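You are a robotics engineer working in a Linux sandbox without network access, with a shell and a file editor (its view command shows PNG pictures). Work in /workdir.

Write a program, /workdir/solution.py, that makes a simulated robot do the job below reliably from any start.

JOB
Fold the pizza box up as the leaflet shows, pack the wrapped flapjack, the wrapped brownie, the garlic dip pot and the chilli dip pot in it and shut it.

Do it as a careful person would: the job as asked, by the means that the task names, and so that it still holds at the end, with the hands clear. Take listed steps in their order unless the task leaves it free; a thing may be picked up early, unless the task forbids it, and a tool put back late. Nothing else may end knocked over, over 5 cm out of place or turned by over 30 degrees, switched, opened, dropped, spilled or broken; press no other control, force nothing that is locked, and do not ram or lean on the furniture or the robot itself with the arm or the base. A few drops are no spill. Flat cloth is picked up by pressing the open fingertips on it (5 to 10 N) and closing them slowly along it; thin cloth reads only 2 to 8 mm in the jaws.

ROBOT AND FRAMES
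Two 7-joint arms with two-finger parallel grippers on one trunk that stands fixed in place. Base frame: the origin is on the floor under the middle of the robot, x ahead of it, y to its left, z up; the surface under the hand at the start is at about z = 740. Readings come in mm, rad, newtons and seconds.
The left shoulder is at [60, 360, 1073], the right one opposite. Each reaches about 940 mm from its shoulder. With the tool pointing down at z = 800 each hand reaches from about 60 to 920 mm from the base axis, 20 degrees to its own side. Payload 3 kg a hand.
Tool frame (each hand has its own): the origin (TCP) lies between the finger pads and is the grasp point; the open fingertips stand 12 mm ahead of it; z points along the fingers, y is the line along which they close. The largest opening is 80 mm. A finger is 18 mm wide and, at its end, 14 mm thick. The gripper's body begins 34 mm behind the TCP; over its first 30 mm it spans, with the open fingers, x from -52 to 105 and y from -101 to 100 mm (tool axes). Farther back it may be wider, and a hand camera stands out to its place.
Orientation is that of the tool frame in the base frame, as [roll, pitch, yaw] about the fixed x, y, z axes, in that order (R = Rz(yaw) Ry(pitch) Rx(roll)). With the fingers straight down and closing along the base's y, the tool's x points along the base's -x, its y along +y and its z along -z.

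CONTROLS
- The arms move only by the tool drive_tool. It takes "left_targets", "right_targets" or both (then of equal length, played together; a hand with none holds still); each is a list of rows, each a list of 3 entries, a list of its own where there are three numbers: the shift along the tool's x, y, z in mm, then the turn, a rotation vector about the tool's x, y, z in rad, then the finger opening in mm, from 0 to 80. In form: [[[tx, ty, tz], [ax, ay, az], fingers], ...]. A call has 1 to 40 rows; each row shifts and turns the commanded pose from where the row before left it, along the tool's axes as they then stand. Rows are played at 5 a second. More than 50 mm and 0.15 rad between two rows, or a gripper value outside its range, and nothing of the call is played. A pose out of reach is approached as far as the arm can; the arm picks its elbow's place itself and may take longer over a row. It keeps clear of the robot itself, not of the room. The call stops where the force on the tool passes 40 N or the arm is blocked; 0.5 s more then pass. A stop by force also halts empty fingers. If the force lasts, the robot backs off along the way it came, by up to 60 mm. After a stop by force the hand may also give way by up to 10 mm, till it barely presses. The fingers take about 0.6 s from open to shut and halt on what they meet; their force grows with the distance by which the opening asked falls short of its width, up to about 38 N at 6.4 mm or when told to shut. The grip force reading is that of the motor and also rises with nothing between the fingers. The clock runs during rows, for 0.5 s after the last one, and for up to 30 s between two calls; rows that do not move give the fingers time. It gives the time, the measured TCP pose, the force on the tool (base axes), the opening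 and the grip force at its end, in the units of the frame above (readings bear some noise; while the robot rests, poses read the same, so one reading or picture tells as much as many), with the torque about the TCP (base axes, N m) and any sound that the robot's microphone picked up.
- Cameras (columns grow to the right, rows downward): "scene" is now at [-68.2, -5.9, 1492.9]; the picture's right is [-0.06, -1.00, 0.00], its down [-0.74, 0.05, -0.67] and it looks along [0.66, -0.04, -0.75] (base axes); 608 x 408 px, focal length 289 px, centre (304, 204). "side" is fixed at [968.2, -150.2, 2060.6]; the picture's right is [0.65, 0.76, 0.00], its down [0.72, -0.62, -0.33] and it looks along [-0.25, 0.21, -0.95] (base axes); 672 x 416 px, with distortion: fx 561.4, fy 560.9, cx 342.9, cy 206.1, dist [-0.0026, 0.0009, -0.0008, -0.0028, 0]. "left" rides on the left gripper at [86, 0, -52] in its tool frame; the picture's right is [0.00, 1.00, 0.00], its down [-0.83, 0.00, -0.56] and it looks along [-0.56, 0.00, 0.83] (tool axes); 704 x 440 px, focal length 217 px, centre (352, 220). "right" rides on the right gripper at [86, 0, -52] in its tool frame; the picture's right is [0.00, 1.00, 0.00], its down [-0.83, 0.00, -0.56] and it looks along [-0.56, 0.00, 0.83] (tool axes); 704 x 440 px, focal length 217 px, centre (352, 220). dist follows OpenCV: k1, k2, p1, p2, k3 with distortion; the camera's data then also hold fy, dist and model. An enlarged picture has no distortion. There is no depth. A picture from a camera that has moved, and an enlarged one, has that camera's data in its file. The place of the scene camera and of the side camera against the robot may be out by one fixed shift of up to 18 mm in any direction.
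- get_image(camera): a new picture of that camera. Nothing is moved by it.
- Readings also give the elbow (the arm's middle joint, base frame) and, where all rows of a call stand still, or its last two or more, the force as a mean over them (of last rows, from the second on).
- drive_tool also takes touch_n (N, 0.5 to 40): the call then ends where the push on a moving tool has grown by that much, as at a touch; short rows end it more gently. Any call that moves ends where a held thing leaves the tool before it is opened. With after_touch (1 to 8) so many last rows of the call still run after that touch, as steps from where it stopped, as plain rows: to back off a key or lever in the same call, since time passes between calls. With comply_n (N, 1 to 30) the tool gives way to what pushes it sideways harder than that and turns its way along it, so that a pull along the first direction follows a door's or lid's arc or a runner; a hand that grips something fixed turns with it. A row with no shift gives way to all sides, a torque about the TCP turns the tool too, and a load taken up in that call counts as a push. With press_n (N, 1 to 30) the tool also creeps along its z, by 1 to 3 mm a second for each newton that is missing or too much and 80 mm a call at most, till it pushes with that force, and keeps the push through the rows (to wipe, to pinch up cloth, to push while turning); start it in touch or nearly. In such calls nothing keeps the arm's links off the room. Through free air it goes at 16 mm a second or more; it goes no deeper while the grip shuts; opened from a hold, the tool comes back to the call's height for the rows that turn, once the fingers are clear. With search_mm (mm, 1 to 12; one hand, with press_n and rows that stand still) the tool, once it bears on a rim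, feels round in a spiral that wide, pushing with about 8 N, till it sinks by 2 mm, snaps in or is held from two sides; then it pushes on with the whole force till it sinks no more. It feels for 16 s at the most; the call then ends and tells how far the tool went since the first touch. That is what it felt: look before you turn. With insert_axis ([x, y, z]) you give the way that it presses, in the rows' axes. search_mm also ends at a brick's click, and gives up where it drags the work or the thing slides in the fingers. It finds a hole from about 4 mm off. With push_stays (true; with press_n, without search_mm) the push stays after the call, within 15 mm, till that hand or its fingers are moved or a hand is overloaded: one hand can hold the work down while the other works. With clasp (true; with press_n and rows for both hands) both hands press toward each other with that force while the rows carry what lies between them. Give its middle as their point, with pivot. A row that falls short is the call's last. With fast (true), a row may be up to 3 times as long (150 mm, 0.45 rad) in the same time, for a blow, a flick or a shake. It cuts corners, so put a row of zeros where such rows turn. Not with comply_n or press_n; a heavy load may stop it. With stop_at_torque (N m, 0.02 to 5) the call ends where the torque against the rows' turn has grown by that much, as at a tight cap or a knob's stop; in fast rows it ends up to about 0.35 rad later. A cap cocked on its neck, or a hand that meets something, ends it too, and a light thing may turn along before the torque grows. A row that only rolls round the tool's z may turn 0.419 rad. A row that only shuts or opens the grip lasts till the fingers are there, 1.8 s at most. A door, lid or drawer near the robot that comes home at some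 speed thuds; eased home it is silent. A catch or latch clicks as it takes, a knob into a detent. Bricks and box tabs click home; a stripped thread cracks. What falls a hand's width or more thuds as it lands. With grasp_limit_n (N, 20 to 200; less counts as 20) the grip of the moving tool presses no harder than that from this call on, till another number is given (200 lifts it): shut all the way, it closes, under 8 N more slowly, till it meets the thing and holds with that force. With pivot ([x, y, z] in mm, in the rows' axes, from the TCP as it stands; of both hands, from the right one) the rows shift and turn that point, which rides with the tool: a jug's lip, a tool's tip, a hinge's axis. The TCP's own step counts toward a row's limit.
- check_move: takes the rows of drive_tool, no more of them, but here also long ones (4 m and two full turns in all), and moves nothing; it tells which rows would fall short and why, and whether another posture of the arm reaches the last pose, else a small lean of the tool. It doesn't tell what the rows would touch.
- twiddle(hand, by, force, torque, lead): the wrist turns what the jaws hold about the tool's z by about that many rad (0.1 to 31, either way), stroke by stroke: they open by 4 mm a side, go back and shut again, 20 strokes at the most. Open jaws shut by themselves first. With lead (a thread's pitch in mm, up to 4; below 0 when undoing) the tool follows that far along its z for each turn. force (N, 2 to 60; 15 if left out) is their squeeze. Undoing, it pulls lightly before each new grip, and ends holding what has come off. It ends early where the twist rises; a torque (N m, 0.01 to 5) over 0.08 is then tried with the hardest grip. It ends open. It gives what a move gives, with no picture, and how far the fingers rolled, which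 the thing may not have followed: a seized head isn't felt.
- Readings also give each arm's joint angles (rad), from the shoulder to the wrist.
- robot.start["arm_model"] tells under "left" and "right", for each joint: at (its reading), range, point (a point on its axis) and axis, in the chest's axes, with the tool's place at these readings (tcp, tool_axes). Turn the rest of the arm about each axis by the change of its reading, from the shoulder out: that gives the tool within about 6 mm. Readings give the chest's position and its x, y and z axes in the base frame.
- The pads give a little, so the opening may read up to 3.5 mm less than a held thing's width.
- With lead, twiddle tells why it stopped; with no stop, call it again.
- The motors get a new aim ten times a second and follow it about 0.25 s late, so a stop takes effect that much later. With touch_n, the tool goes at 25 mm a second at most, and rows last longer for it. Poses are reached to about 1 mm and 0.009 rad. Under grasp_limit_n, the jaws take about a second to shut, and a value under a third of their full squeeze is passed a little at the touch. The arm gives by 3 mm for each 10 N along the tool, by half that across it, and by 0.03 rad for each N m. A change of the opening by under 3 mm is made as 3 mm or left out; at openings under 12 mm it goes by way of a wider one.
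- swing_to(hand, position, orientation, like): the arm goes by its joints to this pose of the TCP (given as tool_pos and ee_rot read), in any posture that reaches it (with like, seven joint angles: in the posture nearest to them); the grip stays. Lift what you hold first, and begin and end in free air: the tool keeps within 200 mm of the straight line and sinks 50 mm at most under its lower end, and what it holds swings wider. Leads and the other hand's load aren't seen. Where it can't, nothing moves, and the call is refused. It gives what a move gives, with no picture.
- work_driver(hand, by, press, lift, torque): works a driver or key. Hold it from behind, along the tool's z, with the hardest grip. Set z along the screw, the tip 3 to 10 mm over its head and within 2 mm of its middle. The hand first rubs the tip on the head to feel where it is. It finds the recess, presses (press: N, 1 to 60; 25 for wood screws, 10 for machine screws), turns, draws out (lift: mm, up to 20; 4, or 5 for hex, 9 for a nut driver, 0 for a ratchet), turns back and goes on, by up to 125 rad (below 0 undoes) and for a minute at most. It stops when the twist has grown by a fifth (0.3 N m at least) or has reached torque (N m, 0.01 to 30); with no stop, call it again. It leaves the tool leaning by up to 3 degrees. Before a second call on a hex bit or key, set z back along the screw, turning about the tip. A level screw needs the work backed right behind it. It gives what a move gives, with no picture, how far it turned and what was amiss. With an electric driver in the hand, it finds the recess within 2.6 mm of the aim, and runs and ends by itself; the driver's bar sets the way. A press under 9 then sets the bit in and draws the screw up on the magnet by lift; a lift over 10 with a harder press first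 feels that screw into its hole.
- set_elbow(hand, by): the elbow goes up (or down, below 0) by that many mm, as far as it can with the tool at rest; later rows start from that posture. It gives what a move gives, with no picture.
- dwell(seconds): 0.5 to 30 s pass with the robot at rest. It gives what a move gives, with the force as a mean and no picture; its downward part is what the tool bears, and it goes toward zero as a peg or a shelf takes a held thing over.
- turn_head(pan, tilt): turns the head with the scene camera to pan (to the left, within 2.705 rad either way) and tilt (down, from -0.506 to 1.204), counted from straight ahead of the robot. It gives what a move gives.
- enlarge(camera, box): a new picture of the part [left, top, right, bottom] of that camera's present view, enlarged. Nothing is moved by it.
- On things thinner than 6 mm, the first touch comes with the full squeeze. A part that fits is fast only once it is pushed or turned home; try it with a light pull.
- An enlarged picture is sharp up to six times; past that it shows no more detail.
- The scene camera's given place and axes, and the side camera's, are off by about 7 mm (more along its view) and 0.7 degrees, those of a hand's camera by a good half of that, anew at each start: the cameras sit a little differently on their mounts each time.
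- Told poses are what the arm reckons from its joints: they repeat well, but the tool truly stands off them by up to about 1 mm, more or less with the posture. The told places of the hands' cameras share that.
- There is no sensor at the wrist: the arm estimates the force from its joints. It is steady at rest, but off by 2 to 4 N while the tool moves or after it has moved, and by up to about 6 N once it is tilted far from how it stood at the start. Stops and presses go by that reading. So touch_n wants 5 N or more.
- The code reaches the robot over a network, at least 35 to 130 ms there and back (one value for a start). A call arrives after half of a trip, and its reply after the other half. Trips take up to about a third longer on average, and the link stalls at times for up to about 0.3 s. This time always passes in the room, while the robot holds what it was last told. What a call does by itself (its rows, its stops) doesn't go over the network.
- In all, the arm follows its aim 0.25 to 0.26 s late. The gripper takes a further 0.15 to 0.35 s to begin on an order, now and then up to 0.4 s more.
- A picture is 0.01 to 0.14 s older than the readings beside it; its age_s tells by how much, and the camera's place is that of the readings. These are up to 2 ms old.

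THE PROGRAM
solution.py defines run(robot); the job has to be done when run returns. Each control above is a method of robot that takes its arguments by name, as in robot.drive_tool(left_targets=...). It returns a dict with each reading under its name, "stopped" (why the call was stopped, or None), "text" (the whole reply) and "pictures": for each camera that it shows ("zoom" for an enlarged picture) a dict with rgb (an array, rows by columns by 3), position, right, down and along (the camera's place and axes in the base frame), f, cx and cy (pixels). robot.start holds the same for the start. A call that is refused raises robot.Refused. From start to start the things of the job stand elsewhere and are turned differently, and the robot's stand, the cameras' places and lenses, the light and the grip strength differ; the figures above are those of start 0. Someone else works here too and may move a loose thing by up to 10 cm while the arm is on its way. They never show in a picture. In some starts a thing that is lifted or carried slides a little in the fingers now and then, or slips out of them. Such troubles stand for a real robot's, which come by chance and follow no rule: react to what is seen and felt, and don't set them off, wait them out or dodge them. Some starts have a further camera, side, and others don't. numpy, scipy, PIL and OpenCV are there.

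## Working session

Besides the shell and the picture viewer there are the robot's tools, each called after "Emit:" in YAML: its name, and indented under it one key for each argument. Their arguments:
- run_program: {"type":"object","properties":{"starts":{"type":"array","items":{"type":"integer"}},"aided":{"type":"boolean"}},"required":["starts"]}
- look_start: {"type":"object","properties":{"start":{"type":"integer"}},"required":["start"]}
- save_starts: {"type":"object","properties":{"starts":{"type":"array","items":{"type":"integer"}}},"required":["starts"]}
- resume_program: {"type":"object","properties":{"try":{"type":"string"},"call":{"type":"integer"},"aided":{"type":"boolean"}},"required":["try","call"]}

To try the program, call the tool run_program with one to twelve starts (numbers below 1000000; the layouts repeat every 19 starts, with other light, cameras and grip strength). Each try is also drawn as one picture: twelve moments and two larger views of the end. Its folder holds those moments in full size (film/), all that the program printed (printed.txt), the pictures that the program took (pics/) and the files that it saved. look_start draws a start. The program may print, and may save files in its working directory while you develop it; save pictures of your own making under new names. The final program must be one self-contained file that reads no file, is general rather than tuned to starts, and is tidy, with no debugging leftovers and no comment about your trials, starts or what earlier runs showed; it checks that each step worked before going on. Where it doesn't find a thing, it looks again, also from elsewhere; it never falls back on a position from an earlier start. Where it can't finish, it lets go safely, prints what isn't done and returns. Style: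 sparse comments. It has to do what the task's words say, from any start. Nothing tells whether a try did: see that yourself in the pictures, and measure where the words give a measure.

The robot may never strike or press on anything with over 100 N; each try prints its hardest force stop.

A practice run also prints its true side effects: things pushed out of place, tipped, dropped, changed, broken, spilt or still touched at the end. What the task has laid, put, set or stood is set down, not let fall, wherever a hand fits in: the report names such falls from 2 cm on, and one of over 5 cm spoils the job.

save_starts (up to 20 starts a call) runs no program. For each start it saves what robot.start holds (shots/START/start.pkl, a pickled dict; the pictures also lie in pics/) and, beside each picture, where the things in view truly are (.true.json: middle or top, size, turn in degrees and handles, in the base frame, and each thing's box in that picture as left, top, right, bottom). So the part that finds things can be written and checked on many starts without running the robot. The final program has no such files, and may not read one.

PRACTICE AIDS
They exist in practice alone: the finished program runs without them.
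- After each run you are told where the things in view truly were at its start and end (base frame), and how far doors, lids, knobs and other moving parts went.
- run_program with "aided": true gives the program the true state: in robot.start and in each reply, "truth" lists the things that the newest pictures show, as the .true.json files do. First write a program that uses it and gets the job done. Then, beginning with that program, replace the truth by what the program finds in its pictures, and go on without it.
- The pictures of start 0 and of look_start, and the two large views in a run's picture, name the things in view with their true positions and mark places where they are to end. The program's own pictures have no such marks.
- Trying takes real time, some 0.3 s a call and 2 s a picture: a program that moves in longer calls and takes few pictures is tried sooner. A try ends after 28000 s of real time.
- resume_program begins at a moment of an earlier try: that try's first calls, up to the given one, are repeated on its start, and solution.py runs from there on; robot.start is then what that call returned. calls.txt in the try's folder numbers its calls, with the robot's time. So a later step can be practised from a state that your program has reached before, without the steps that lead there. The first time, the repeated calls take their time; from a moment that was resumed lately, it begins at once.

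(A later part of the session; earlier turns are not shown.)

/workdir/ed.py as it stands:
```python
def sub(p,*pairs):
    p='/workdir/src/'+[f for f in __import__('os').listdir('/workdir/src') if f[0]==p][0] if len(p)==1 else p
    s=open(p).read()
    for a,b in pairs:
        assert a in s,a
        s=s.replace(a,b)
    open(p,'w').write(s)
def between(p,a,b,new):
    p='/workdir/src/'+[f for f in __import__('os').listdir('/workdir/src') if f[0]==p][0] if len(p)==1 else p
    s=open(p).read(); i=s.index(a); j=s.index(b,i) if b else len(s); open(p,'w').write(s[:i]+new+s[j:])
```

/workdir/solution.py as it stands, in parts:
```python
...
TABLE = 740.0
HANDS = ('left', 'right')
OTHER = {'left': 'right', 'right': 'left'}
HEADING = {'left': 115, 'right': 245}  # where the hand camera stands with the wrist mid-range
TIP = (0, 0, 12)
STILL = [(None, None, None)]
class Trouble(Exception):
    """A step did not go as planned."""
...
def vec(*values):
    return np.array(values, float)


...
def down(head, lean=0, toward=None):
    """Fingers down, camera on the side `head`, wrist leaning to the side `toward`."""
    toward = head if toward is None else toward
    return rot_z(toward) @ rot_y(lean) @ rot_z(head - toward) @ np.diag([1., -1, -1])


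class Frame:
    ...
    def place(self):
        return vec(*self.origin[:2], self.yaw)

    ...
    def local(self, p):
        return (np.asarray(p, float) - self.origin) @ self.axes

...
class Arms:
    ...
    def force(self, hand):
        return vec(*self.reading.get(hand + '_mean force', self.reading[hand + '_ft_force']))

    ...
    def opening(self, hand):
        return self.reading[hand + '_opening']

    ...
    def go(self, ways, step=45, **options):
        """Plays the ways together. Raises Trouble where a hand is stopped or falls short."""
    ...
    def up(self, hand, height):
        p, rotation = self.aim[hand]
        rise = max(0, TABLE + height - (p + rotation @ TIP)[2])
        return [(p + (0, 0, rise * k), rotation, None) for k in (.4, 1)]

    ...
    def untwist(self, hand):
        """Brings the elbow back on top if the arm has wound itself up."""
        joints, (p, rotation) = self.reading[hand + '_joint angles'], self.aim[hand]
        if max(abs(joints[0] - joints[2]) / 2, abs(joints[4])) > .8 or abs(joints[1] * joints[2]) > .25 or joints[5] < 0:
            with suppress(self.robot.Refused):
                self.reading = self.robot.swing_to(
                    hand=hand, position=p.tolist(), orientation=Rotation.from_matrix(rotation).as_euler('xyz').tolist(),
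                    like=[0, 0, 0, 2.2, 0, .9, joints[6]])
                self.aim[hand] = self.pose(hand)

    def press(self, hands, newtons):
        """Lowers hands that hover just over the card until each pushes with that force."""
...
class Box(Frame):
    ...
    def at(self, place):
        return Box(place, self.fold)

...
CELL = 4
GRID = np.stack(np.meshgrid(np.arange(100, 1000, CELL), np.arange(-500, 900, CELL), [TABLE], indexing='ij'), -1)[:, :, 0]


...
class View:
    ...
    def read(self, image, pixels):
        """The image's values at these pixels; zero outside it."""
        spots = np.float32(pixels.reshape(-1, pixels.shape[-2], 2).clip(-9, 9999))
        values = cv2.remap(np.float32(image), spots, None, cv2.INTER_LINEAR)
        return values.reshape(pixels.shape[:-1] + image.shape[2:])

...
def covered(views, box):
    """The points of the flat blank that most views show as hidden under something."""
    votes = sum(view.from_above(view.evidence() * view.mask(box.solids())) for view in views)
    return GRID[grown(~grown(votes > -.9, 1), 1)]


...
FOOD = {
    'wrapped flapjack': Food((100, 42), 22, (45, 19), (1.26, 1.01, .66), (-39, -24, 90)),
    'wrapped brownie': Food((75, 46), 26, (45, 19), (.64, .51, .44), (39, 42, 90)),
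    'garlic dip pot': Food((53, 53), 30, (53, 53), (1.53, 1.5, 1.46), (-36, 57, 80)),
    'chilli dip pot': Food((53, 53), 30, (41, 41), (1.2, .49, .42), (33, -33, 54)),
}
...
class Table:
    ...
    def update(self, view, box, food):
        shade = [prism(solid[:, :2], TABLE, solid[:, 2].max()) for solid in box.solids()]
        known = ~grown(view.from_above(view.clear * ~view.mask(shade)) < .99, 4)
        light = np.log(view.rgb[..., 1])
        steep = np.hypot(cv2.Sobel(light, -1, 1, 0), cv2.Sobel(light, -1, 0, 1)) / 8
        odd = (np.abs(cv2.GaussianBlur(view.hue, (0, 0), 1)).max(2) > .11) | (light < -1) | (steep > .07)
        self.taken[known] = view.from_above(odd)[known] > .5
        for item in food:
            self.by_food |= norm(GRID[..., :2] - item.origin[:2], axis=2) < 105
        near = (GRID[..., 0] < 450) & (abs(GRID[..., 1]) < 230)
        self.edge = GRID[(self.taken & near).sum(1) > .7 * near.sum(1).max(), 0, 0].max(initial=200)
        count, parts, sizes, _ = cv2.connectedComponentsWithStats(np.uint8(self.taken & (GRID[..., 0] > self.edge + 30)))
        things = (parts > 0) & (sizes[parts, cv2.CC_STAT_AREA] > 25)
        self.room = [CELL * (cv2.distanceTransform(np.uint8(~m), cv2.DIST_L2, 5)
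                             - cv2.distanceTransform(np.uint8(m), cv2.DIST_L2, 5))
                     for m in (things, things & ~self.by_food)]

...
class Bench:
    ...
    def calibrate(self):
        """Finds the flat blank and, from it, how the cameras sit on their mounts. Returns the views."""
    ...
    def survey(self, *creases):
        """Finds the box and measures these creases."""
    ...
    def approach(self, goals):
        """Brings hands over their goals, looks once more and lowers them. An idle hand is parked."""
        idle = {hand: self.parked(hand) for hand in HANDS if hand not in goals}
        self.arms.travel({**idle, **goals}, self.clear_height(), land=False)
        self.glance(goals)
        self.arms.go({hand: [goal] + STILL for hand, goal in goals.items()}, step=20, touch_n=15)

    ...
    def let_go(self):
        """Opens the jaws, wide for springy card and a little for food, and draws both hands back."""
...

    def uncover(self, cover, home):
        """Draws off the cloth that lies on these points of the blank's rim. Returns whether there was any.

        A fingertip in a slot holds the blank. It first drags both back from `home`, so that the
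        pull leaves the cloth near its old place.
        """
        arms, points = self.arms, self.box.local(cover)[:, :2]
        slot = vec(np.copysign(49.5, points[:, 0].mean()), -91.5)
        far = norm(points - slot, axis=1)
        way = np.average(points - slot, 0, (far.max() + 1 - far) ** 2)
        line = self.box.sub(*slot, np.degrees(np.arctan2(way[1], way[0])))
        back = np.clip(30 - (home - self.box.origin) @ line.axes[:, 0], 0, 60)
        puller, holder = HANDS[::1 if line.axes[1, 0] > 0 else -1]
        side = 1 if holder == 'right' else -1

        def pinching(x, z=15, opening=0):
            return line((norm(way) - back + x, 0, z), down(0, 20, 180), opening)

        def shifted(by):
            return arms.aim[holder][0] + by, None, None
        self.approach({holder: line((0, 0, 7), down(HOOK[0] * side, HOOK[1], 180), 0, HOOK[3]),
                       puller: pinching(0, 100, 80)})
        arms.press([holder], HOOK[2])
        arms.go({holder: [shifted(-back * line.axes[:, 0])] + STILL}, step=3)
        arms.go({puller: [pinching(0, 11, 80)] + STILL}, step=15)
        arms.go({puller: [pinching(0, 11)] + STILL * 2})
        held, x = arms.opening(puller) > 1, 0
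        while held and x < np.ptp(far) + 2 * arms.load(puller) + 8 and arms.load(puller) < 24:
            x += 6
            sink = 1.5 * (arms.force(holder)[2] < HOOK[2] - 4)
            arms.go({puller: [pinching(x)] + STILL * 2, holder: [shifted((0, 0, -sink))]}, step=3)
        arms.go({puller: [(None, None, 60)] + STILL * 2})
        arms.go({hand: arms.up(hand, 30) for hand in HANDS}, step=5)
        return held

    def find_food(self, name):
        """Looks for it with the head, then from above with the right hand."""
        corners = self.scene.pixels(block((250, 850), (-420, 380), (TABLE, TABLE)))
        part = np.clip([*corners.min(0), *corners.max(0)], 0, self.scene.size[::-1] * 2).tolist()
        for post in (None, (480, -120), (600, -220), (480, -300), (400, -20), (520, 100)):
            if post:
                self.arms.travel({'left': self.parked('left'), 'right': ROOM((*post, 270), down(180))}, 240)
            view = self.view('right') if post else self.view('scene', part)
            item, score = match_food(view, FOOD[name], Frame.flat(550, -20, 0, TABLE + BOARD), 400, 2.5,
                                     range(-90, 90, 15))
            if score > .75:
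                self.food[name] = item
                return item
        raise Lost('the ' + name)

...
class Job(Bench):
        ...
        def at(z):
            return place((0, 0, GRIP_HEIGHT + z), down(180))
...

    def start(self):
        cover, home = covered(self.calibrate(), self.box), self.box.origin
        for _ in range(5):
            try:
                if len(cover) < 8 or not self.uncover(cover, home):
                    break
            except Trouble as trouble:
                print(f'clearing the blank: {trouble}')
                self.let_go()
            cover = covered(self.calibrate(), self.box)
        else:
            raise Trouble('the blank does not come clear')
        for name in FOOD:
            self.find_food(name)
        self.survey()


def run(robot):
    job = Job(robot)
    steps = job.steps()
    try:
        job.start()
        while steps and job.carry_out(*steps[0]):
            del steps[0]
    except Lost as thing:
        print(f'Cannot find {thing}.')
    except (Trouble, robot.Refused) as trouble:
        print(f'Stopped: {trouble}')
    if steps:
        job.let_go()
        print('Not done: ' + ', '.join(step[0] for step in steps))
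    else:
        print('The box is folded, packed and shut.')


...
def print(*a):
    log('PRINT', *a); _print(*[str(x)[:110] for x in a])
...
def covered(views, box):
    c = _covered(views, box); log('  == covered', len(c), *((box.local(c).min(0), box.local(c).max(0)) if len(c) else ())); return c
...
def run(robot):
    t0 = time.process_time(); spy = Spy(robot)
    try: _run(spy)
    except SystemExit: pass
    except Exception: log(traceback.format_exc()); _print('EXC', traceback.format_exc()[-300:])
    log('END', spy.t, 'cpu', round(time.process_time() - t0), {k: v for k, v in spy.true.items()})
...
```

View /workdir/v/a.png

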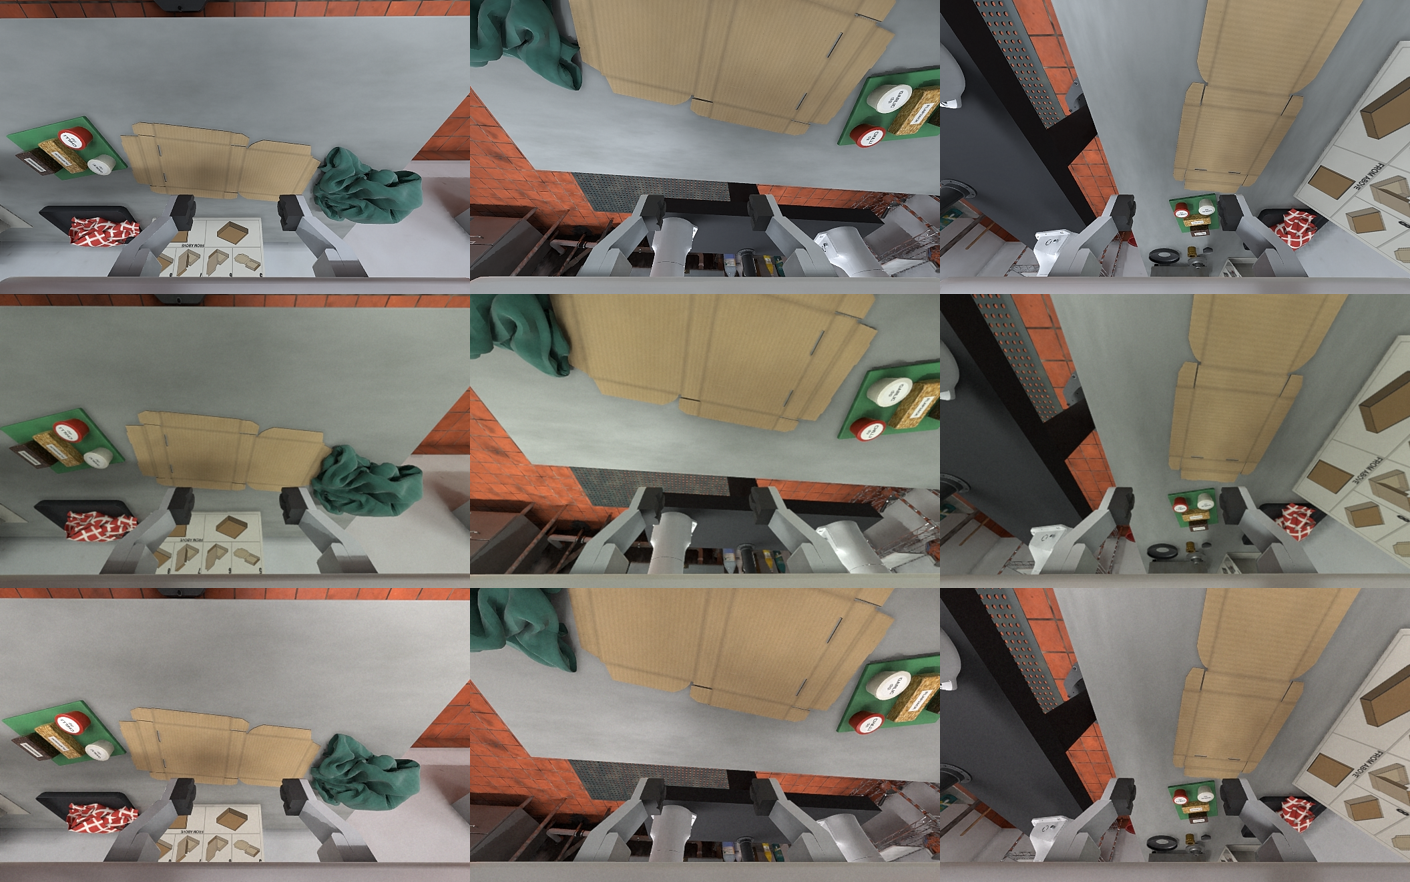

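```bash
cd /workdir && python3 - <<'EOF'
from ed import *
between('e', '    def uncover(self, cover, home):', '    def find_food(self, name):', '''    def uncover(self, cover, home):
        """Draws off the cloth that lies on these points of the blank's rim. Returns whether there was any.

        A fingertip in a slot holds the blank. It first drags both back from `home`, so that the
        pull leaves the cloth near its old place.
        """
        arms, points = self.arms, self.box.local(cover)[:, :2]
        slot = vec(np.copysign(49.5, points[:, 0].mean()), -91.5)
        far = norm(points - slot, axis=1)
        way = np.average(points - slot, 0, (far.max() + 1 - far) ** 2)
        line = self.box.sub(*slot, np.degrees(np.arctan2(way[1], way[0])))
        back, side = np.clip(30 - line.local(home)[0] + line.local(self.box.origin)[0], 0, 60), np.sign(line.axes[1, 0])
        puller, holder = HANDS if side > 0 else HANDS[::-1]

        def pinching(x, z=15, opening=0):
            return line((norm(way) - back + x, 0, z), down(0, 20, 180), opening)

        def hooking(x, z=0):
            return arms.aim[holder][0] + line.axes @ (x, 0, z), None, None
        self.approach({holder: line((0, 0, 7), down(90 * side, 20, 180), 0, (0, -14 * side, 12)),
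                       puller: pinching(0, 100, 80)})
        arms.press([holder], 11)
        arms.go({holder: [hooking(-back)] + STILL}, step=3)
        self.box = self.box.at(self.box.place - back * line.axes[:, 0])
        arms.go({puller: [pinching(0, 11, 80)] + STILL}, step=15, touch_n=15)
        arms.go({puller: [pinching(0, 11)] + STILL * 2})
        held, slack = arms.opening(puller) > 1, arms.force(puller)
        for x in range(6, 97, 6) if held else ():
            arms.go({puller: [pinching(x)] + STILL * 2, holder: [hooking(0, -1.5 * (arms.force(holder)[2] < 6))]}, step=3)
            pull = (slack - arms.force(puller)) @ line.axes[:, 0]
            if pull > 24 or pull < 5 and x > np.ptp(far) + 20:
                break
        arms.go({puller: [(None, None, 60)] + STILL * 2})
        arms.go({holder: [hooking(3, 6), hooking(3, 35)], puller: arms.up(puller, 35)}, step=4)
        return held

''')
between('f', '    def start(self):', 'def run(robot):', '''    def clear_blank(self):
        cover, home = covered(self.calibrate(), self.box), self.box.origin
        for _ in range(5):
            try:
                if len(cover) < 8 or not self.uncover(cover, home):
                    return
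            except Trouble as trouble:
                print(f'clearing the blank: {trouble}')
                self.let_go()
            cover = covered(self.calibrate(), self.box)
        raise Trouble('something lies on the blank')

    def start(self):
        self.clear_blank()
        for name in FOOD:
            self.find_food(name)
        self.survey()


''')
EOF
./build; awk 'length>120{print FILENAME":"FNR": "length}' src/*.py; python3 -m pyflakes solution.py 2>&1 | head; wc solution.py
```

```text
src/a_base.py:205: 121
src/c_sight.py:6: 121
src/d_plan.py:81: 121
src/e_bench.py:193: 122
python3.13: No module named pyflakes
 1418  8554 69705 solution.py
```

```bash
cd /workdir && python3 - <<'EOF'
from ed import *
sub('a', ("""        if max(abs(joints[0] - joints[2]) / 2, abs(joints[4])) > .8 or abs(joints[1] * joints[2]) > .25 or joints[5] < 0:
""", """        twist = max(abs(joints[0] - joints[2]) / 2, abs(joints[4]))
        if twist > .8 or abs(joints[1] * joints[2]) > .25 or joints[5] < 0:
"""))
sub('c', ("""GRID = np.stack(np.meshgrid(np.arange(100, 1000, CELL), np.arange(-500, 900, CELL), [TABLE], indexing='ij'), -1)[:, :, 0]
""", """GRID = np.dstack(np.meshgrid(np.arange(100, 1000, CELL), np.arange(-500, 900, CELL), [TABLE], indexing='ij'))
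"""))
sub('d', ("count, parts, sizes, _ = cv2.conn", "_, parts, sizes, _ = cv2.conn"))
sub('e', ("""            arms.go({puller: [pinching(x)] + STILL * 2, holder: [hooking(0, -1.5 * (arms.force(holder)[2] < 6))]}, step=3)
""", """            sink = 1.5 * (arms.force(holder)[2] < 6)
            arms.go({puller: [pinching(x)] + STILL * 2, holder: [hooking(0, -sink)]}, step=3)
"""), ("""        back, side = np.clip(30 - line.local(home)[0] + line.local(self.box.origin)[0], 0, 60), np.sign(line.axes[1, 0])
""", """        outward = line.axes[:, 0]
        back, side = np.clip(30 - (home - self.box.origin) @ outward, 0, 60), np.copysign(1, outward[1])
"""), ("back * line.axes[:, 0])", "back * outward)"), ("arms.force(puller)) @ line.axes[:, 0]", "arms.force(puller)) @ outward"))
EOF
./build; awk 'length>120{print FILENAME":"FNR": "length}' src/*.py
python3 - <<'EOF'
import ast,re,collections,numpy as np
s=open('/workdir/solution.py').read()
t=ast.parse(s)
names=[n.name for n in ast.walk(t) if isinstance(n,(ast.FunctionDef,ast.ClassDef))]+[x.id for n in t.body if isinstance(n,ast.Assign) for tt in n.targets for x in ast.walk(tt) if isinstance(x,ast.Name)]
for n in set(names):
    if len(re.findall(r'\b'+n+r'\b',s))<2: print('unused',n)
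import solution as S
G=np.stack(np.meshgrid(np.arange(100, 1000, 4), np.arange(-500, 900, 4), [740.], indexing='ij'), -1)[:, :, 0]
print(np.array_equal(G,S.GRID),S.GRID.shape,S.GRID.dtype)
EOF
grep -n -E 'open\(|pickle|import os|#' solution.py; cat F2
```

```text
unused OTHER
unused run
unused __call__
True (225, 350, 3) float64
20:HEADING = {'left': 115, 'right': 245}  # where the hand camera stands with the wrist mid-range
263:# name: parent, a point of the crease, the heading from the crease onto the panel, the flat outline
531:# top face, height, white label, colour against the table, place in the box
579:    bare: np.ndarray  # nothing may stand here
580:    low: np.ndarray  # nothing taller than the food may stand here
581:    borne: np.ndarray  # this has to lie on the table
582:    reach: list  # hand, fingertip, rotation
583:    yaws: tuple = (-180, 0, 180)  # least, best, most
941:GRIP_HEIGHT = 6  # of the fingertips over the food's underside
942:CARRY_HEIGHT, SHUT_HEIGHT = 55, 49  # of the fingertips over the table
959:    shift: float  # from the middle of the food, along it
#!/bin/bash
(for n in 0 1 2 3 4 5 6 7 8 9; do python3 fake2.py $n | awk -v k=${1:-3} '/^!!/{if(c++<k)print;next}{print}'; done > /tmp/a.txt & for n in 10 11 12 13 14 15 16 17 18; do python3 fake2.py $n | awk -v k=${1:-3} '/^!!/{if(c++<k)print;next}{print}'; done > /tmp/b.txt; wait; cat /tmp/a.txt /tmp/b.txt | sed -E 's/<carry_out:[0-9]*//; s/first side up|back ears in|back wall up|hh,ha,aa,table//g; s/ +/ /g; s/\.([] ])/\1/g')
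```

```bash
cd /workdir && python3 - <<'EOF'
from ed import *
sub('a', ("OTHER = {'left': 'right', 'right': 'left'}\n", ""))
EOF
grep -c OTHER over.py fake2.py; ./build && cp solution.py keep_083.py
```

```text
over.py:0
fake2.py:0
```

Emit:
run_program:
  starts: [100,101,102,103,104,105,106,107,108,109,110,111]

```text
start 100: the program ran to its end; ended at 702 s after 442 calls; force stops 0; side effects: none; picture: runs/083_start100/film.png
truly, at the start (base frame, mm): pizza box middle [626.0, 213.0, 741.0], turned 34.0 degrees; wrapped flapjack middle [630.0, -80.0, 761.0], turned -95.0 degrees; pizza box inside top [625.0, 214.0, 743.0], turned 34.0 degrees; wrapped brownie middle [706.0, -86.0, 763.0], turned -95.0 degrees; garlic dip pot middle [552.0, -31.0, 765.0], turned -95.0 degrees; chilli dip pot middle [546.0, -115.0, 765.0], turned -95.0 degrees; small flame crown middle [565.0, -360.0, 757.0], turned -90.0 degrees; burner cap middle [645.0, -360.0, 748.0], turned -90.0 degrees; green board middle [629.0, -80.0, 745.0], turned -95.0 degrees; pizza box back wall middle [561.0, 310.0, 741.0], turned to 0.0 degrees (shut 90.0, open 0.0); pizza box left back ear middle [470.0, 247.0, 741.0], turned to 0.0 degrees (shut 90.0, open 0.0); pizza box left side middle [534.0, 151.0, 741.0], turned to 0.0 degrees (shut 90.0, open 0.0); burner head middle [600.0, -470.0, 765.0], turned -90.0 degrees; pizza box right back ear middle [654.0, 371.0, 741.0], turned to 0.0 degrees (shut 90.0, open 0.0); pizza box right side middle [718.0, 275.0, 741.0], turned to 0.0 degrees (shut 90.0, open 0.0); pizza box lid middle [500.0, 402.0, 741.0], turned to 0.0 degrees (shut 90.0, open 0.0)
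truly, at the end (base frame, mm): pizza box middle [419.0, 153.0, 741.0], turned 0.0 degrees; wrapped flapjack middle [379.0, 127.0, 754.0], turned -89.0 degrees; pizza box inside top [419.0, 154.0, 743.0], turned 0.0 degrees; wrapped brownie middle [457.0, 194.0, 756.0], turned -89.0 degrees; garlic dip pot middle [382.0, 209.0, 758.0], turned -84.0 degrees; chilli dip pot middle [451.0, 119.0, 758.0], turned -110.0 degrees; pizza box wall top middle [419.0, 59.0, 781.0], turned to 78.5 degrees (shut 90.0, open 0.0); pizza box right back ear middle [487.0, 247.0, 761.0], turned to 89.3 degrees (shut 90.0, open 0.0); pizza box right front ear middle [486.0, 60.0, 761.0], turned to 89.5 degrees (shut 90.0, open 0.0); pizza box back wall middle [418.0, 250.0, 761.0], turned to 86.8 degrees (shut 90.0, open 0.0); pizza box inner wall middle [419.0, 63.0, 763.0], turned to 100.2 degrees (shut 90.0, open 0.0); pizza box front wall middle [419.0, 56.0, 761.0], turned to 89.4 degrees (shut 90.0, open 0.0); pizza box lid flap middle [419.0, 67.0, 763.0], turned to 85.6 degrees (shut 90.0, open 0.0); pizza box lid middle [418.0, 160.0, 779.0], turned to 93.8 degrees (shut 90.0, open 0.0); pizza box right lid wing middle [504.0, 158.0, 765.0], turned to 96.0 degrees (shut 90.0, open 0.0); pizza box right side middle [510.0, 153.0, 761.0], turned to 90.2 degrees (shut 90.0, open 0.0)
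truly, parts that move: pizza box back wall turns from 90 (shut) to 0 (open) degrees: 0 at the start, -2.3 to 90.7 on the way, 86.8 at the end; pizza box left back ear turns from 90 (shut) to 0 (open) degrees: 0 at the start, -55.4 to 155.5 on the way, 89.3 at the end; pizza box left side turns from 90 (shut) to 0 (open) degrees: 0 at the start, 0 to 153.5 on the way, 89.9 at the end; pizza box right back ear turns from 90 (shut) to 0 (open) degrees: 0 at the start, -72 to 155.4 on the way, 89.3 at the end; pizza box right side turns from 90 (shut) to 0 (open) degrees: 0 at the start, 0 to 158.4 on the way, 90.2 at the end; pizza box lid turns from 90 (shut) to 0 (open) degrees: 0 at the start, -1.5 to 93.8 on the way, 93.8 at the end; pizza box left lid wing turns from 90 (shut) to 0 (open) degrees: 0 at the start, 0 to 172 on the way, 97 at the end; pizza box left front ear turns from 90 (shut) to 0 (open) degrees: 0 at the start, -55.4 to 155.4 on the way, 89.5 at the end
The box is folded, packed and shut.

start 101: the program ran to its end; ended at 697 s after 442 calls; force stops 0; side effects: none; picture: runs/083_start101/film.png
truly, at the start (base frame, mm): pizza box middle [646.0, 158.0, 741.0], turned 83.0 degrees; wrapped flapjack middle [652.0, -120.0, 761.0], turned 83.0 degrees; pizza box inside top [645.0, 158.0, 743.0], turned 83.0 degrees; wrapped brownie middle [576.0, -110.0, 763.0], turned 83.0 degrees; garlic dip pot middle [727.0, -172.0, 765.0], turned 83.0 degrees; chilli dip pot middle [738.0, -89.0, 765.0], turned 83.0 degrees; small flame crown middle [565.0, -410.0, 757.0], turned -90.0 degrees; burner cap middle [645.0, -410.0, 748.0], turned -90.0 degrees; burner head middle [600.0, -520.0, 765.0], turned -90.0 degrees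; drip dish middle [425.0, -485.0, 749.0], turned -90.0 degrees; green board middle [653.0, -120.0, 745.0], turned 83.0 degrees; pizza box right back ear middle [545.0, 282.0, 741.0], turned to 0.0 degrees (shut 90.0, open 0.0); pizza box back wall middle [531.0, 172.0, 741.0], turned to 0.0 degrees (shut 90.0, open 0.0); pizza box right side middle [660.0, 268.0, 741.0], turned to 0.0 degrees (shut 90.0, open 0.0); pizza box right lid wing middle [431.0, 287.0, 741.0], turned to 0.0 degrees (shut 90.0, open 0.0); pizza box lid middle [421.0, 185.0, 741.0], turned to 0.0 degrees (shut 90.0, open 0.0)
truly, at the end (base frame, mm): pizza box middle [434.0, 123.0, 741.0], turned 1.0 degrees; wrapped flapjack middle [397.0, 98.0, 754.0], turned 91.0 degrees; pizza box inside top [434.0, 124.0, 743.0], turned 1.0 degrees; wrapped brownie middle [474.0, 165.0, 756.0], turned 91.0 degrees; garlic dip pot middle [397.0, 179.0, 758.0], turned 94.0 degrees; chilli dip pot middle [467.0, 88.0, 758.0], turned 67.0 degrees; pizza box wall top middle [435.0, 29.0, 781.0], turned to 80.1 degrees (shut 90.0, open 0.0); pizza box right front ear middle [503.0, 30.0, 761.0], turned to 89.5 degrees (shut 90.0, open 0.0); pizza box right back ear middle [502.0, 217.0, 761.0], turned to 89.2 degrees (shut 90.0, open 0.0); pizza box front wall middle [435.0, 26.0, 761.0], turned to 89.3 degrees (shut 90.0, open 0.0); pizza box inner wall middle [435.0, 33.0, 763.0], turned to 98.7 degrees (shut 90.0, open 0.0); pizza box lid flap middle [435.0, 37.0, 762.0], turned to 85.4 degrees (shut 90.0, open 0.0); pizza box back wall middle [433.0, 220.0, 761.0], turned to 86.9 degrees (shut 90.0, open 0.0); pizza box lid middle [434.0, 130.0, 779.0], turned to 94.0 degrees (shut 90.0, open 0.0);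 pizza box right lid wing middle [519.0, 129.0, 764.0], turned to 98.2 degrees (shut 90.0, open 0.0); pizza box left front ear middle [368.0, 28.0, 761.0], turned to 89.5 degrees (shut 90.0, open 0.0)
truly, parts that move: pizza box right back ear turns from 90 (shut) to 0 (open) degrees: 0 at the start, -49.4 to 158 on the way, 89.2 at the end; pizza box back wall turns from 90 (shut) to 0 (open) degrees: 0 at the start, -2.4 to 90.6 on the way, 86.9 at the end; pizza box right side turns from 90 (shut) to 0 (open) degrees: 0 at the start, 0 to 151.9 on the way, 89.1 at the end; pizza box right lid wing turns from 90 (shut) to 0 (open) degrees: 0 at the start, 0 to 172 on the way, 98.2 at the end; pizza box lid turns from 90 (shut) to 0 (open) degrees: 0 at the start, -1.9 to 94 on the way, 94 at the end; pizza box left back ear turns from 90 (shut) to 0 (open) degrees: 0 at the start, -68.8 to 154.7 on the way, 89.3 at the end; pizza box left lid wing turns from 90 (shut) to 0 (open) degrees: 0 at the start, 0 to 172 on the way, 98.9 at the end; pizza box left side turns from 90 (shut) to 0 (open) degrees: 0 at the start, 0 to 157.5 on the way, 90.1 at the end
The box is folded, packed and shut.

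start 102: the program ran to its end; ended at 809 s after 519 calls; force stops 0; side effects: garlic dip was dropped, not set down; garlic dip pot was let fall 7 cm into its place; picture: runs/083_start102/film.png
truly, at the start (base frame, mm): pizza box middle [605.0, 203.0, 741.0], turned 90.0 degrees; wrapped flapjack middle [553.0, -177.0, 761.0], turned -30.0 degrees; pizza box inside top [603.0, 203.0, 743.0], turned 90.0 degrees; wrapped brownie middle [591.0, -110.0, 763.0], turned -30.0 degrees; garlic dip pot middle [476.0, -226.0, 765.0], turned -30.0 degrees; chilli dip pot middle [549.0, -268.0, 765.0], turned -30.0 degrees; green board middle [552.0, -178.0, 745.0], turned -30.0 degrees; small flame crown middle [515.0, -410.0, 757.0], turned -90.0 degrees; pizza box front wall middle [721.0, 203.0, 741.0], turned to -0.0 degrees (shut 90.0, open 0.0); burner cap middle [595.0, -410.0, 748.0], turned -90.0 degrees; pizza box wall top middle [744.0, 203.0, 741.0], turned to 0.0 degrees (shut 90.0, open 0.0); pizza box inner wall middle [766.0, 203.0, 741.0], turned to 0.0 degrees (shut 90.0, open 0.0); pizza box left side middle [605.0, 92.0, 741.0], turned to 0.0 degrees (shut 90.0, open 0.0); pizza box right side middle [604.0, 314.0, 741.0], turned to 0.0 degrees (shut 90.0, open 0.0); pizza box left front ear middle [722.0, 92.0, 741.0], turned to 0.0 degrees (shut 90.0, open 0.0); pizza box right front ear middle [722.0, 314.0, 741.0], turned to 0.0 degrees (shut 90.0, open 0.0)
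truly, at the end (base frame, mm): pizza box middle [467.0, 103.0, 741.0], turned 5.0 degrees; wrapped flapjack middle [430.0, 73.0, 754.0], turned -85.0 degrees; pizza box inside top [467.0, 104.0, 743.0], turned 5.0 degrees; wrapped brownie middle [503.0, 148.0, 756.0], turned -85.0 degrees; garlic dip pot middle [396.0, 159.0, 758.0], turned -51.0 degrees; chilli dip pot middle [504.0, 72.0, 758.0], turned -42.0 degrees; pizza box lid flap middle [442.0, 391.0, 866.0], turned to 63.4 degrees (shut 90.0, open 0.0); pizza box right lid wing middle [534.0, 314.0, 820.0], turned to 98.4 degrees (shut 90.0, open 0.0); pizza box lid middle [449.0, 312.0, 806.0], turned to -1.4 degrees (shut 90.0, open 0.0); pizza box left lid wing middle [365.0, 300.0, 820.0], turned to 99.2 degrees (shut 90.0, open 0.0); pizza box wall top middle [475.0, 10.0, 781.0], turned to 79.6 degrees (shut 90.0, open 0.0); pizza box right back ear middle [528.0, 201.0, 761.0], turned to 90.2 degrees (shut 90.0, open 0.0); pizza box inner wall middle [474.0, 13.0, 763.0], turned to 99.2 degrees (shut 90.0, open 0.0); pizza box front wall middle [475.0, 6.0, 761.0], turned to 89.3 degrees (shut 90.0, open 0.0); pizza box right front ear middle [542.0, 15.0, 761.0], turned to 89.5 degrees (shut 90.0, open 0.0); pizza box back wall middle [457.0, 216.0, 752.0], turned to 30.7 degrees (shut 90.0, open 0.0)
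truly, parts that move: pizza box front wall turns from 90 (shut) to 0 (open) degrees: -0 at the start, -0 to 91.4 on the way, 89.3 at the end; pizza box wall top turns from 90 (shut) to 0 (open) degrees: 0 at the start, 0 to 98 on the way, 79.6 at the end; pizza box inner wall turns from 90 (shut) to 0 (open) degrees: 0 at the start, 0 to 108.9 on the way, 99.2 at the end; pizza box left side turns from 90 (shut) to 0 (open) degrees: 0 at the start, 0 to 157.8 on the way, 88 at the end; pizza box right side turns from 90 (shut) to 0 (open) degrees: 0 at the start, 0 to 158.5 on the way, 89.2 at the end; pizza box left front ear turns from 90 (shut) to 0 (open) degrees: 0 at the start, -67.8 to 157.5 on the way, 89.8 at the end; pizza box right front ear turns from 90 (shut) to 0 (open) degrees: 0 at the start, -67.9 to 155.8 on the way, 89.5 at the end; pizza box right back ear turns from 90 (shut) to 0 (open) degrees: 0 at the start, -72.4 to 157.3 on the way, 90.2 at the end
garlic dip pot packed: it does not lie in its place
garlic dip pot packed: stopped in row 2 (right hand): the force on the tool changed by as much as was asked; the commanded pose now lies on the row's line, as far along as the tool got
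garlic dip pot packed: the box is not where it was
garlic dip pot packed: the box is not where it was
Not done: garlic dip pot packed, chilli dip pot packed, food counted, lid shut

start 103: the program ran to its end; ended at 726 s after 466 calls; force stops 0; side effects: none; picture: runs/083_start103/film.png
truly, at the start (base frame, mm): pizza box middle [590.0, 200.0, 741.0], turned 71.0 degrees; wrapped flapjack middle [526.0, -119.0, 761.0], turned 99.0 degrees; pizza box inside top [588.0, 201.0, 743.0], turned 71.0 degrees; wrapped brownie middle [450.0, -131.0, 763.0], turned 99.0 degrees; garlic dip pot middle [613.0, -147.0, 765.0], turned 99.0 degrees; chilli dip pot middle [599.0, -64.0, 765.0], turned 99.0 degrees; pizza box right side middle [627.0, 305.0, 741.0], turned to 0.0 degrees (shut 90.0, open 0.0); pizza box back wall middle [480.0, 239.0, 741.0], turned to 0.0 degrees (shut 90.0, open 0.0); pizza box right back ear middle [517.0, 343.0, 741.0], turned to 0.0 degrees (shut 90.0, open 0.0); pizza box front wall middle [700.0, 162.0, 741.0], turned to -0.0 degrees (shut 90.0, open 0.0); pizza box right front ear middle [737.0, 266.0, 741.0], turned to 0.0 degrees (shut 90.0, open 0.0); burner cap middle [595.0, -360.0, 748.0], turned -90.0 degrees; pizza box wall top middle [721.0, 154.0, 741.0], turned to 0.0 degrees (shut 90.0, open 0.0); pizza box left side middle [553.0, 95.0, 741.0], turned to 0.0 degrees (shut 90.0, open 0.0); pizza box inner wall middle [742.0, 147.0, 741.0], turned to 0.0 degrees (shut 90.0, open 0.0); small flame crown middle [515.0, -360.0, 757.0], turned -90.0 degrees
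truly, at the end (base frame, mm): pizza box middle [449.0, 113.0, 741.0], turned 7.0 degrees; wrapped flapjack middle [413.0, 85.0, 754.0], turned 97.0 degrees; pizza box inside top [449.0, 115.0, 743.0], turned 7.0 degrees; wrapped brownie middle [482.0, 161.0, 756.0], turned 97.0 degrees; garlic dip pot middle [406.0, 167.0, 758.0], turned 118.0 degrees; chilli dip pot middle [485.0, 85.0, 758.0], turned 91.0 degrees; pizza box wall top middle [461.0, 20.0, 781.0], turned to 78.2 degrees (shut 90.0, open 0.0); pizza box right back ear middle [506.0, 214.0, 761.0], turned to 89.3 degrees (shut 90.0, open 0.0); pizza box inner wall middle [461.0, 24.0, 763.0], turned to 100.6 degrees (shut 90.0, open 0.0); pizza box front wall middle [461.0, 17.0, 761.0], turned to 89.4 degrees (shut 90.0, open 0.0); pizza box lid flap middle [460.0, 28.0, 763.0], turned to 85.5 degrees (shut 90.0, open 0.0); pizza box right front ear middle [528.0, 29.0, 761.0], turned to 89.5 degrees (shut 90.0, open 0.0); pizza box back wall middle [437.0, 210.0, 761.0], turned to 86.9 degrees (shut 90.0, open 0.0); pizza box lid middle [448.0, 120.0, 779.0], turned to 93.9 degrees (shut 90.0, open 0.0); pizza box left front ear middle [394.0, 12.0, 761.0], turned to 89.5 degrees (shut 90.0, open 0.0); pizza box right lid wing middle [533.0, 128.0, 764.0], turned to 96.1 degrees (shut 90.0, open 0.0)
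truly, parts that move: pizza box right side turns from 90 (shut) to 0 (open) degrees: 0 at the start, 0 to 158.6 on the way, 90 at the end; pizza box back wall turns from 90 (shut) to 0 (open) degrees: 0 at the start, -2.3 to 90.7 on the way, 86.9 at the end; pizza box right back ear turns from 90 (shut) to 0 (open) degrees: 0 at the start, -72.5 to 152 on the way, 89.3 at the end; pizza box front wall turns from 90 (shut) to 0 (open) degrees: -0 at the start, -0 to 91.7 on the way, 89.4 at the end; pizza box right front ear turns from 90 (shut) to 0 (open) degrees: 0 at the start, -67.7 to 153.7 on the way, 89.5 at the end; pizza box wall top turns from 90 (shut) to 0 (open) degrees: 0 at the start, 0 to 97.3 on the way, 78.2 at the end; pizza box left side turns from 90 (shut) to 0 (open) degrees: 0 at the start, 0 to 146.2 on the way, 89.7 at the end; pizza box inner wall turns from 90 (shut) to 0 (open) degrees: 0 at the start, 0 to 110.1 on the way, 100.6 at the end
The box is folded, packed and shut.

start 104: the program ran to its end; ended at 716 s after 463 calls; force stops 0; side effects: none; picture: runs/083_start104/film.png
truly, at the start (base frame, mm): pizza box middle [658.0, 279.0, 741.0], turned 1.0 degrees; wrapped flapjack middle [504.0, -4.0, 761.0], turned -86.0 degrees; pizza box inside top [658.0, 281.0, 743.0], turned 1.0 degrees; wrapped brownie middle [581.0, 1.0, 763.0], turned -86.0 degrees; garlic dip pot middle [421.0, 33.0, 765.0], turned -86.0 degrees; chilli dip pot middle [426.0, -51.0, 765.0], turned -86.0 degrees; burner cap middle [595.0, -260.0, 748.0], turned -90.0 degrees; small flame crown middle [515.0, -260.0, 757.0], turned -90.0 degrees; green board middle [503.0, -4.0, 745.0], turned -86.0 degrees; pizza box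 left side middle [547.0, 277.0, 741.0], turned to 0.0 degrees (shut 90.0, open 0.0); burner head middle [550.0, -370.0, 765.0], turned -90.0 degrees; pizza box left front ear middle [548.0, 160.0, 741.0], turned to 0.0 degrees (shut 90.0, open 0.0); pizza box left back ear middle [545.0, 393.0, 741.0], turned to 0.0 degrees (shut 90.0, open 0.0); pizza box inner wall middle [660.0, 117.0, 741.0], turned to 0.0 degrees (shut 90.0, open 0.0); red tea towel middle [889.0, -52.0, 769.0], its own corners [[859.0, -64.0, 745.0], [868.0, -181.0, 748.0], [845.0, -18.0, 785.0], [840.0, 112.0, 763.0]], 19% lying open; black tray middle [880.0, -70.0, 752.0], turned -90.0 degrees
truly, at the end (base frame, mm): pizza box middle [402.0, 193.0, 741.0], turned 6.0 degrees; wrapped flapjack middle [366.0, 165.0, 754.0], turned -84.0 degrees; pizza box inside top [402.0, 195.0, 743.0], turned 6.0 degrees; wrapped brownie middle [437.0, 238.0, 756.0], turned -84.0 degrees; garlic dip pot middle [360.0, 247.0, 758.0], turned -70.0 degrees; chilli dip pot middle [438.0, 164.0, 758.0], turned -96.0 degrees; pizza box wall top middle [413.0, 100.0, 781.0], turned to 80.3 degrees (shut 90.0, open 0.0); pizza box right front ear middle [480.0, 108.0, 761.0], turned to 89.5 degrees (shut 90.0, open 0.0); pizza box right back ear middle [461.0, 294.0, 761.0], turned to 89.3 degrees (shut 90.0, open 0.0); pizza box lid flap middle [412.0, 109.0, 764.0], turned to 85.9 degrees (shut 90.0, open 0.0); pizza box front wall middle [413.0, 97.0, 761.0], turned to 89.3 degrees (shut 90.0, open 0.0); pizza box inner wall middle [412.0, 104.0, 763.0], turned to 98.5 degrees (shut 90.0, open 0.0); green board middle [503.0, -4.0, 745.0], turned -86.0 degrees; pizza box back wall middle [392.0, 291.0,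 761.0], turned to 86.8 degrees (shut 90.0, open 0.0); pizza box right lid wing middle [486.0, 207.0, 765.0], turned to 97.7 degrees (shut 90.0, open 0.0); pizza box right side middle [493.0, 203.0, 761.0], turned to 89.9 degrees (shut 90.0, open 0.0)
truly, parts that move: pizza box left side turns from 90 (shut) to 0 (open) degrees: 0 at the start, 0 to 155.5 on the way, 90.2 at the end; pizza box left front ear turns from 90 (shut) to 0 (open) degrees: 0 at the start, -62.4 to 156.1 on the way, 89.5 at the end; pizza box left back ear turns from 90 (shut) to 0 (open) degrees: 0 at the start, -62.3 to 155.8 on the way, 89.3 at the end; pizza box inner wall turns from 90 (shut) to 0 (open) degrees: 0 at the start, 0 to 107.8 on the way, 98.5 at the end; pizza box back wall turns from 90 (shut) to 0 (open) degrees: 0 at the start, -2.3 to 90.7 on the way, 86.8 at the end; pizza box front wall turns from 90 (shut) to 0 (open) degrees: -0 at the start, -0 to 91.5 on the way, 89.3 at the end; pizza box wall top turns from 90 (shut) to 0 (open) degrees: 0 at the start, 0 to 97.6 on the way, 80.3 at the end; pizza box left lid wing turns from 90 (shut) to 0 (open) degrees: 0 at the start, 0 to 172 on the way, 97.7 at the end
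The box is folded, packed and shut.

start 105: the program ran to its end; ended at 747 s after 491 calls; force stops 0; side effects: none; picture: runs/083_start105/film.png
truly, at the start (base frame, mm): pizza box middle [668.0, 189.0, 741.0], turned -5.0 degrees; wrapped flapjack middle [629.0, -196.0, 761.0], turned 132.0 degrees; pizza box inside top [668.0, 191.0, 743.0], turned -5.0 degrees; wrapped brownie middle [572.0, -248.0, 763.0], turned 132.0 degrees; garlic dip pot middle [717.0, -173.0, 765.0], turned 132.0 degrees; chilli dip pot middle [661.0, -111.0, 765.0], turned 132.0 degrees; pizza box left back ear middle [568.0, 314.0, 741.0], turned to 0.0 degrees (shut 90.0, open 0.0); pizza box back wall middle [678.0, 305.0, 741.0], turned to 0.0 degrees (shut 90.0, open 0.0); pizza box left side middle [557.0, 199.0, 741.0], turned to 0.0 degrees (shut 90.0, open 0.0); pizza box left lid wing middle [586.0, 427.0, 741.0], turned to 0.0 degrees (shut 90.0, open 0.0); pizza box lid middle [687.0, 416.0, 741.0], turned to 0.0 degrees (shut 90.0, open 0.0); pizza box right back ear middle [788.0, 295.0, 741.0], turned to 0.0 degrees (shut 90.0, open 0.0); pizza box right side middle [779.0, 180.0, 741.0], turned to 0.0 degrees (shut 90.0, open 0.0); pizza box left front ear middle [548.0, 82.0, 741.0], turned to 0.0 degrees (shut 90.0, open 0.0); pizza box front wall middle [658.0, 73.0, 741.0], turned to -0.0 degrees (shut 90.0, open 0.0); green board middle [630.0, -196.0, 745.0], turned 132.0 degrees
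truly, at the end (base frame, mm): pizza box middle [485.0, 71.0, 741.0], turned 6.0 degrees; wrapped flapjack middle [449.0, 43.0, 754.0], turned 96.0 degrees; pizza box inside top [484.0, 72.0, 743.0], turned 6.0 degrees; wrapped brownie middle [519.0, 117.0, 756.0], turned 96.0 degrees; garlic dip pot middle [443.0, 125.0, 758.0], turned 148.0 degrees; chilli dip pot middle [521.0, 42.0, 758.0], turned 122.0 degrees; pizza box wall top middle [495.0, -22.0, 781.0], turned to 77.8 degrees (shut 90.0, open 0.0); pizza box lid flap middle [494.0, -14.0, 764.0], turned to 85.9 degrees (shut 90.0, open 0.0); pizza box inner wall middle [494.0, -19.0, 763.0], turned to 100.9 degrees (shut 90.0, open 0.0); pizza box front wall middle [495.0, -26.0, 761.0], turned to 89.4 degrees (shut 90.0, open 0.0); pizza box back wall middle [474.0, 168.0, 761.0], turned to 86.8 degrees (shut 90.0, open 0.0); pizza box right back ear middle [543.0, 171.0, 761.0], turned to 89.2 degrees (shut 90.0, open 0.0); pizza box right front ear middle [562.0, -15.0, 761.0], turned to 89.5 degrees (shut 90.0, open 0.0); pizza box left front ear middle [428.0, -30.0, 761.0], turned to 89.5 degrees (shut 90.0, open 0.0); pizza box lid middle [484.0, 78.0, 780.0], turned to 93.5 degrees (shut 90.0, open 0.0); pizza box left back ear middle [406.0, 156.0, 761.0], turned to 89.3 degrees (shut 90.0, open 0.0)
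truly, parts that move: pizza box left back ear turns from 90 (shut) to 0 (open) degrees: 0 at the start, -34.6 to 153.9 on the way, 89.3 at the end; pizza box back wall turns from 90 (shut) to 0 (open) degrees: 0 at the start, -2.5 to 90.7 on the way, 86.8 at the end; pizza box left side turns from 90 (shut) to 0 (open) degrees: 0 at the start, 0 to 148.1 on the way, 90.2 at the end; pizza box left lid wing turns from 90 (shut) to 0 (open) degrees: 0 at the start, 0 to 172 on the way, 98.3 at the end; pizza box lid turns from 90 (shut) to 0 (open) degrees: 0 at the start, -1.8 to 93.5 on the way, 93.5 at the end; pizza box right back ear turns from 90 (shut) to 0 (open) degrees: 0 at the start, -69.2 to 158.1 on the way, 89.2 at the end; pizza box right side turns from 90 (shut) to 0 (open) degrees: 0 at the start, 0 to 157.6 on the way, 89.7 at the end; pizza box left front ear turns from 90 (shut) to 0 (open) degrees: 0 at the start, -34.6 to 157.6 on the way, 89.5 at the end
The box is folded, packed and shut.

start 106: the program ran to its end; ended at 683 s after 456 calls; force stops 1, the hardest at 40 N; side effects: none; picture: runs/083_start106/film.png
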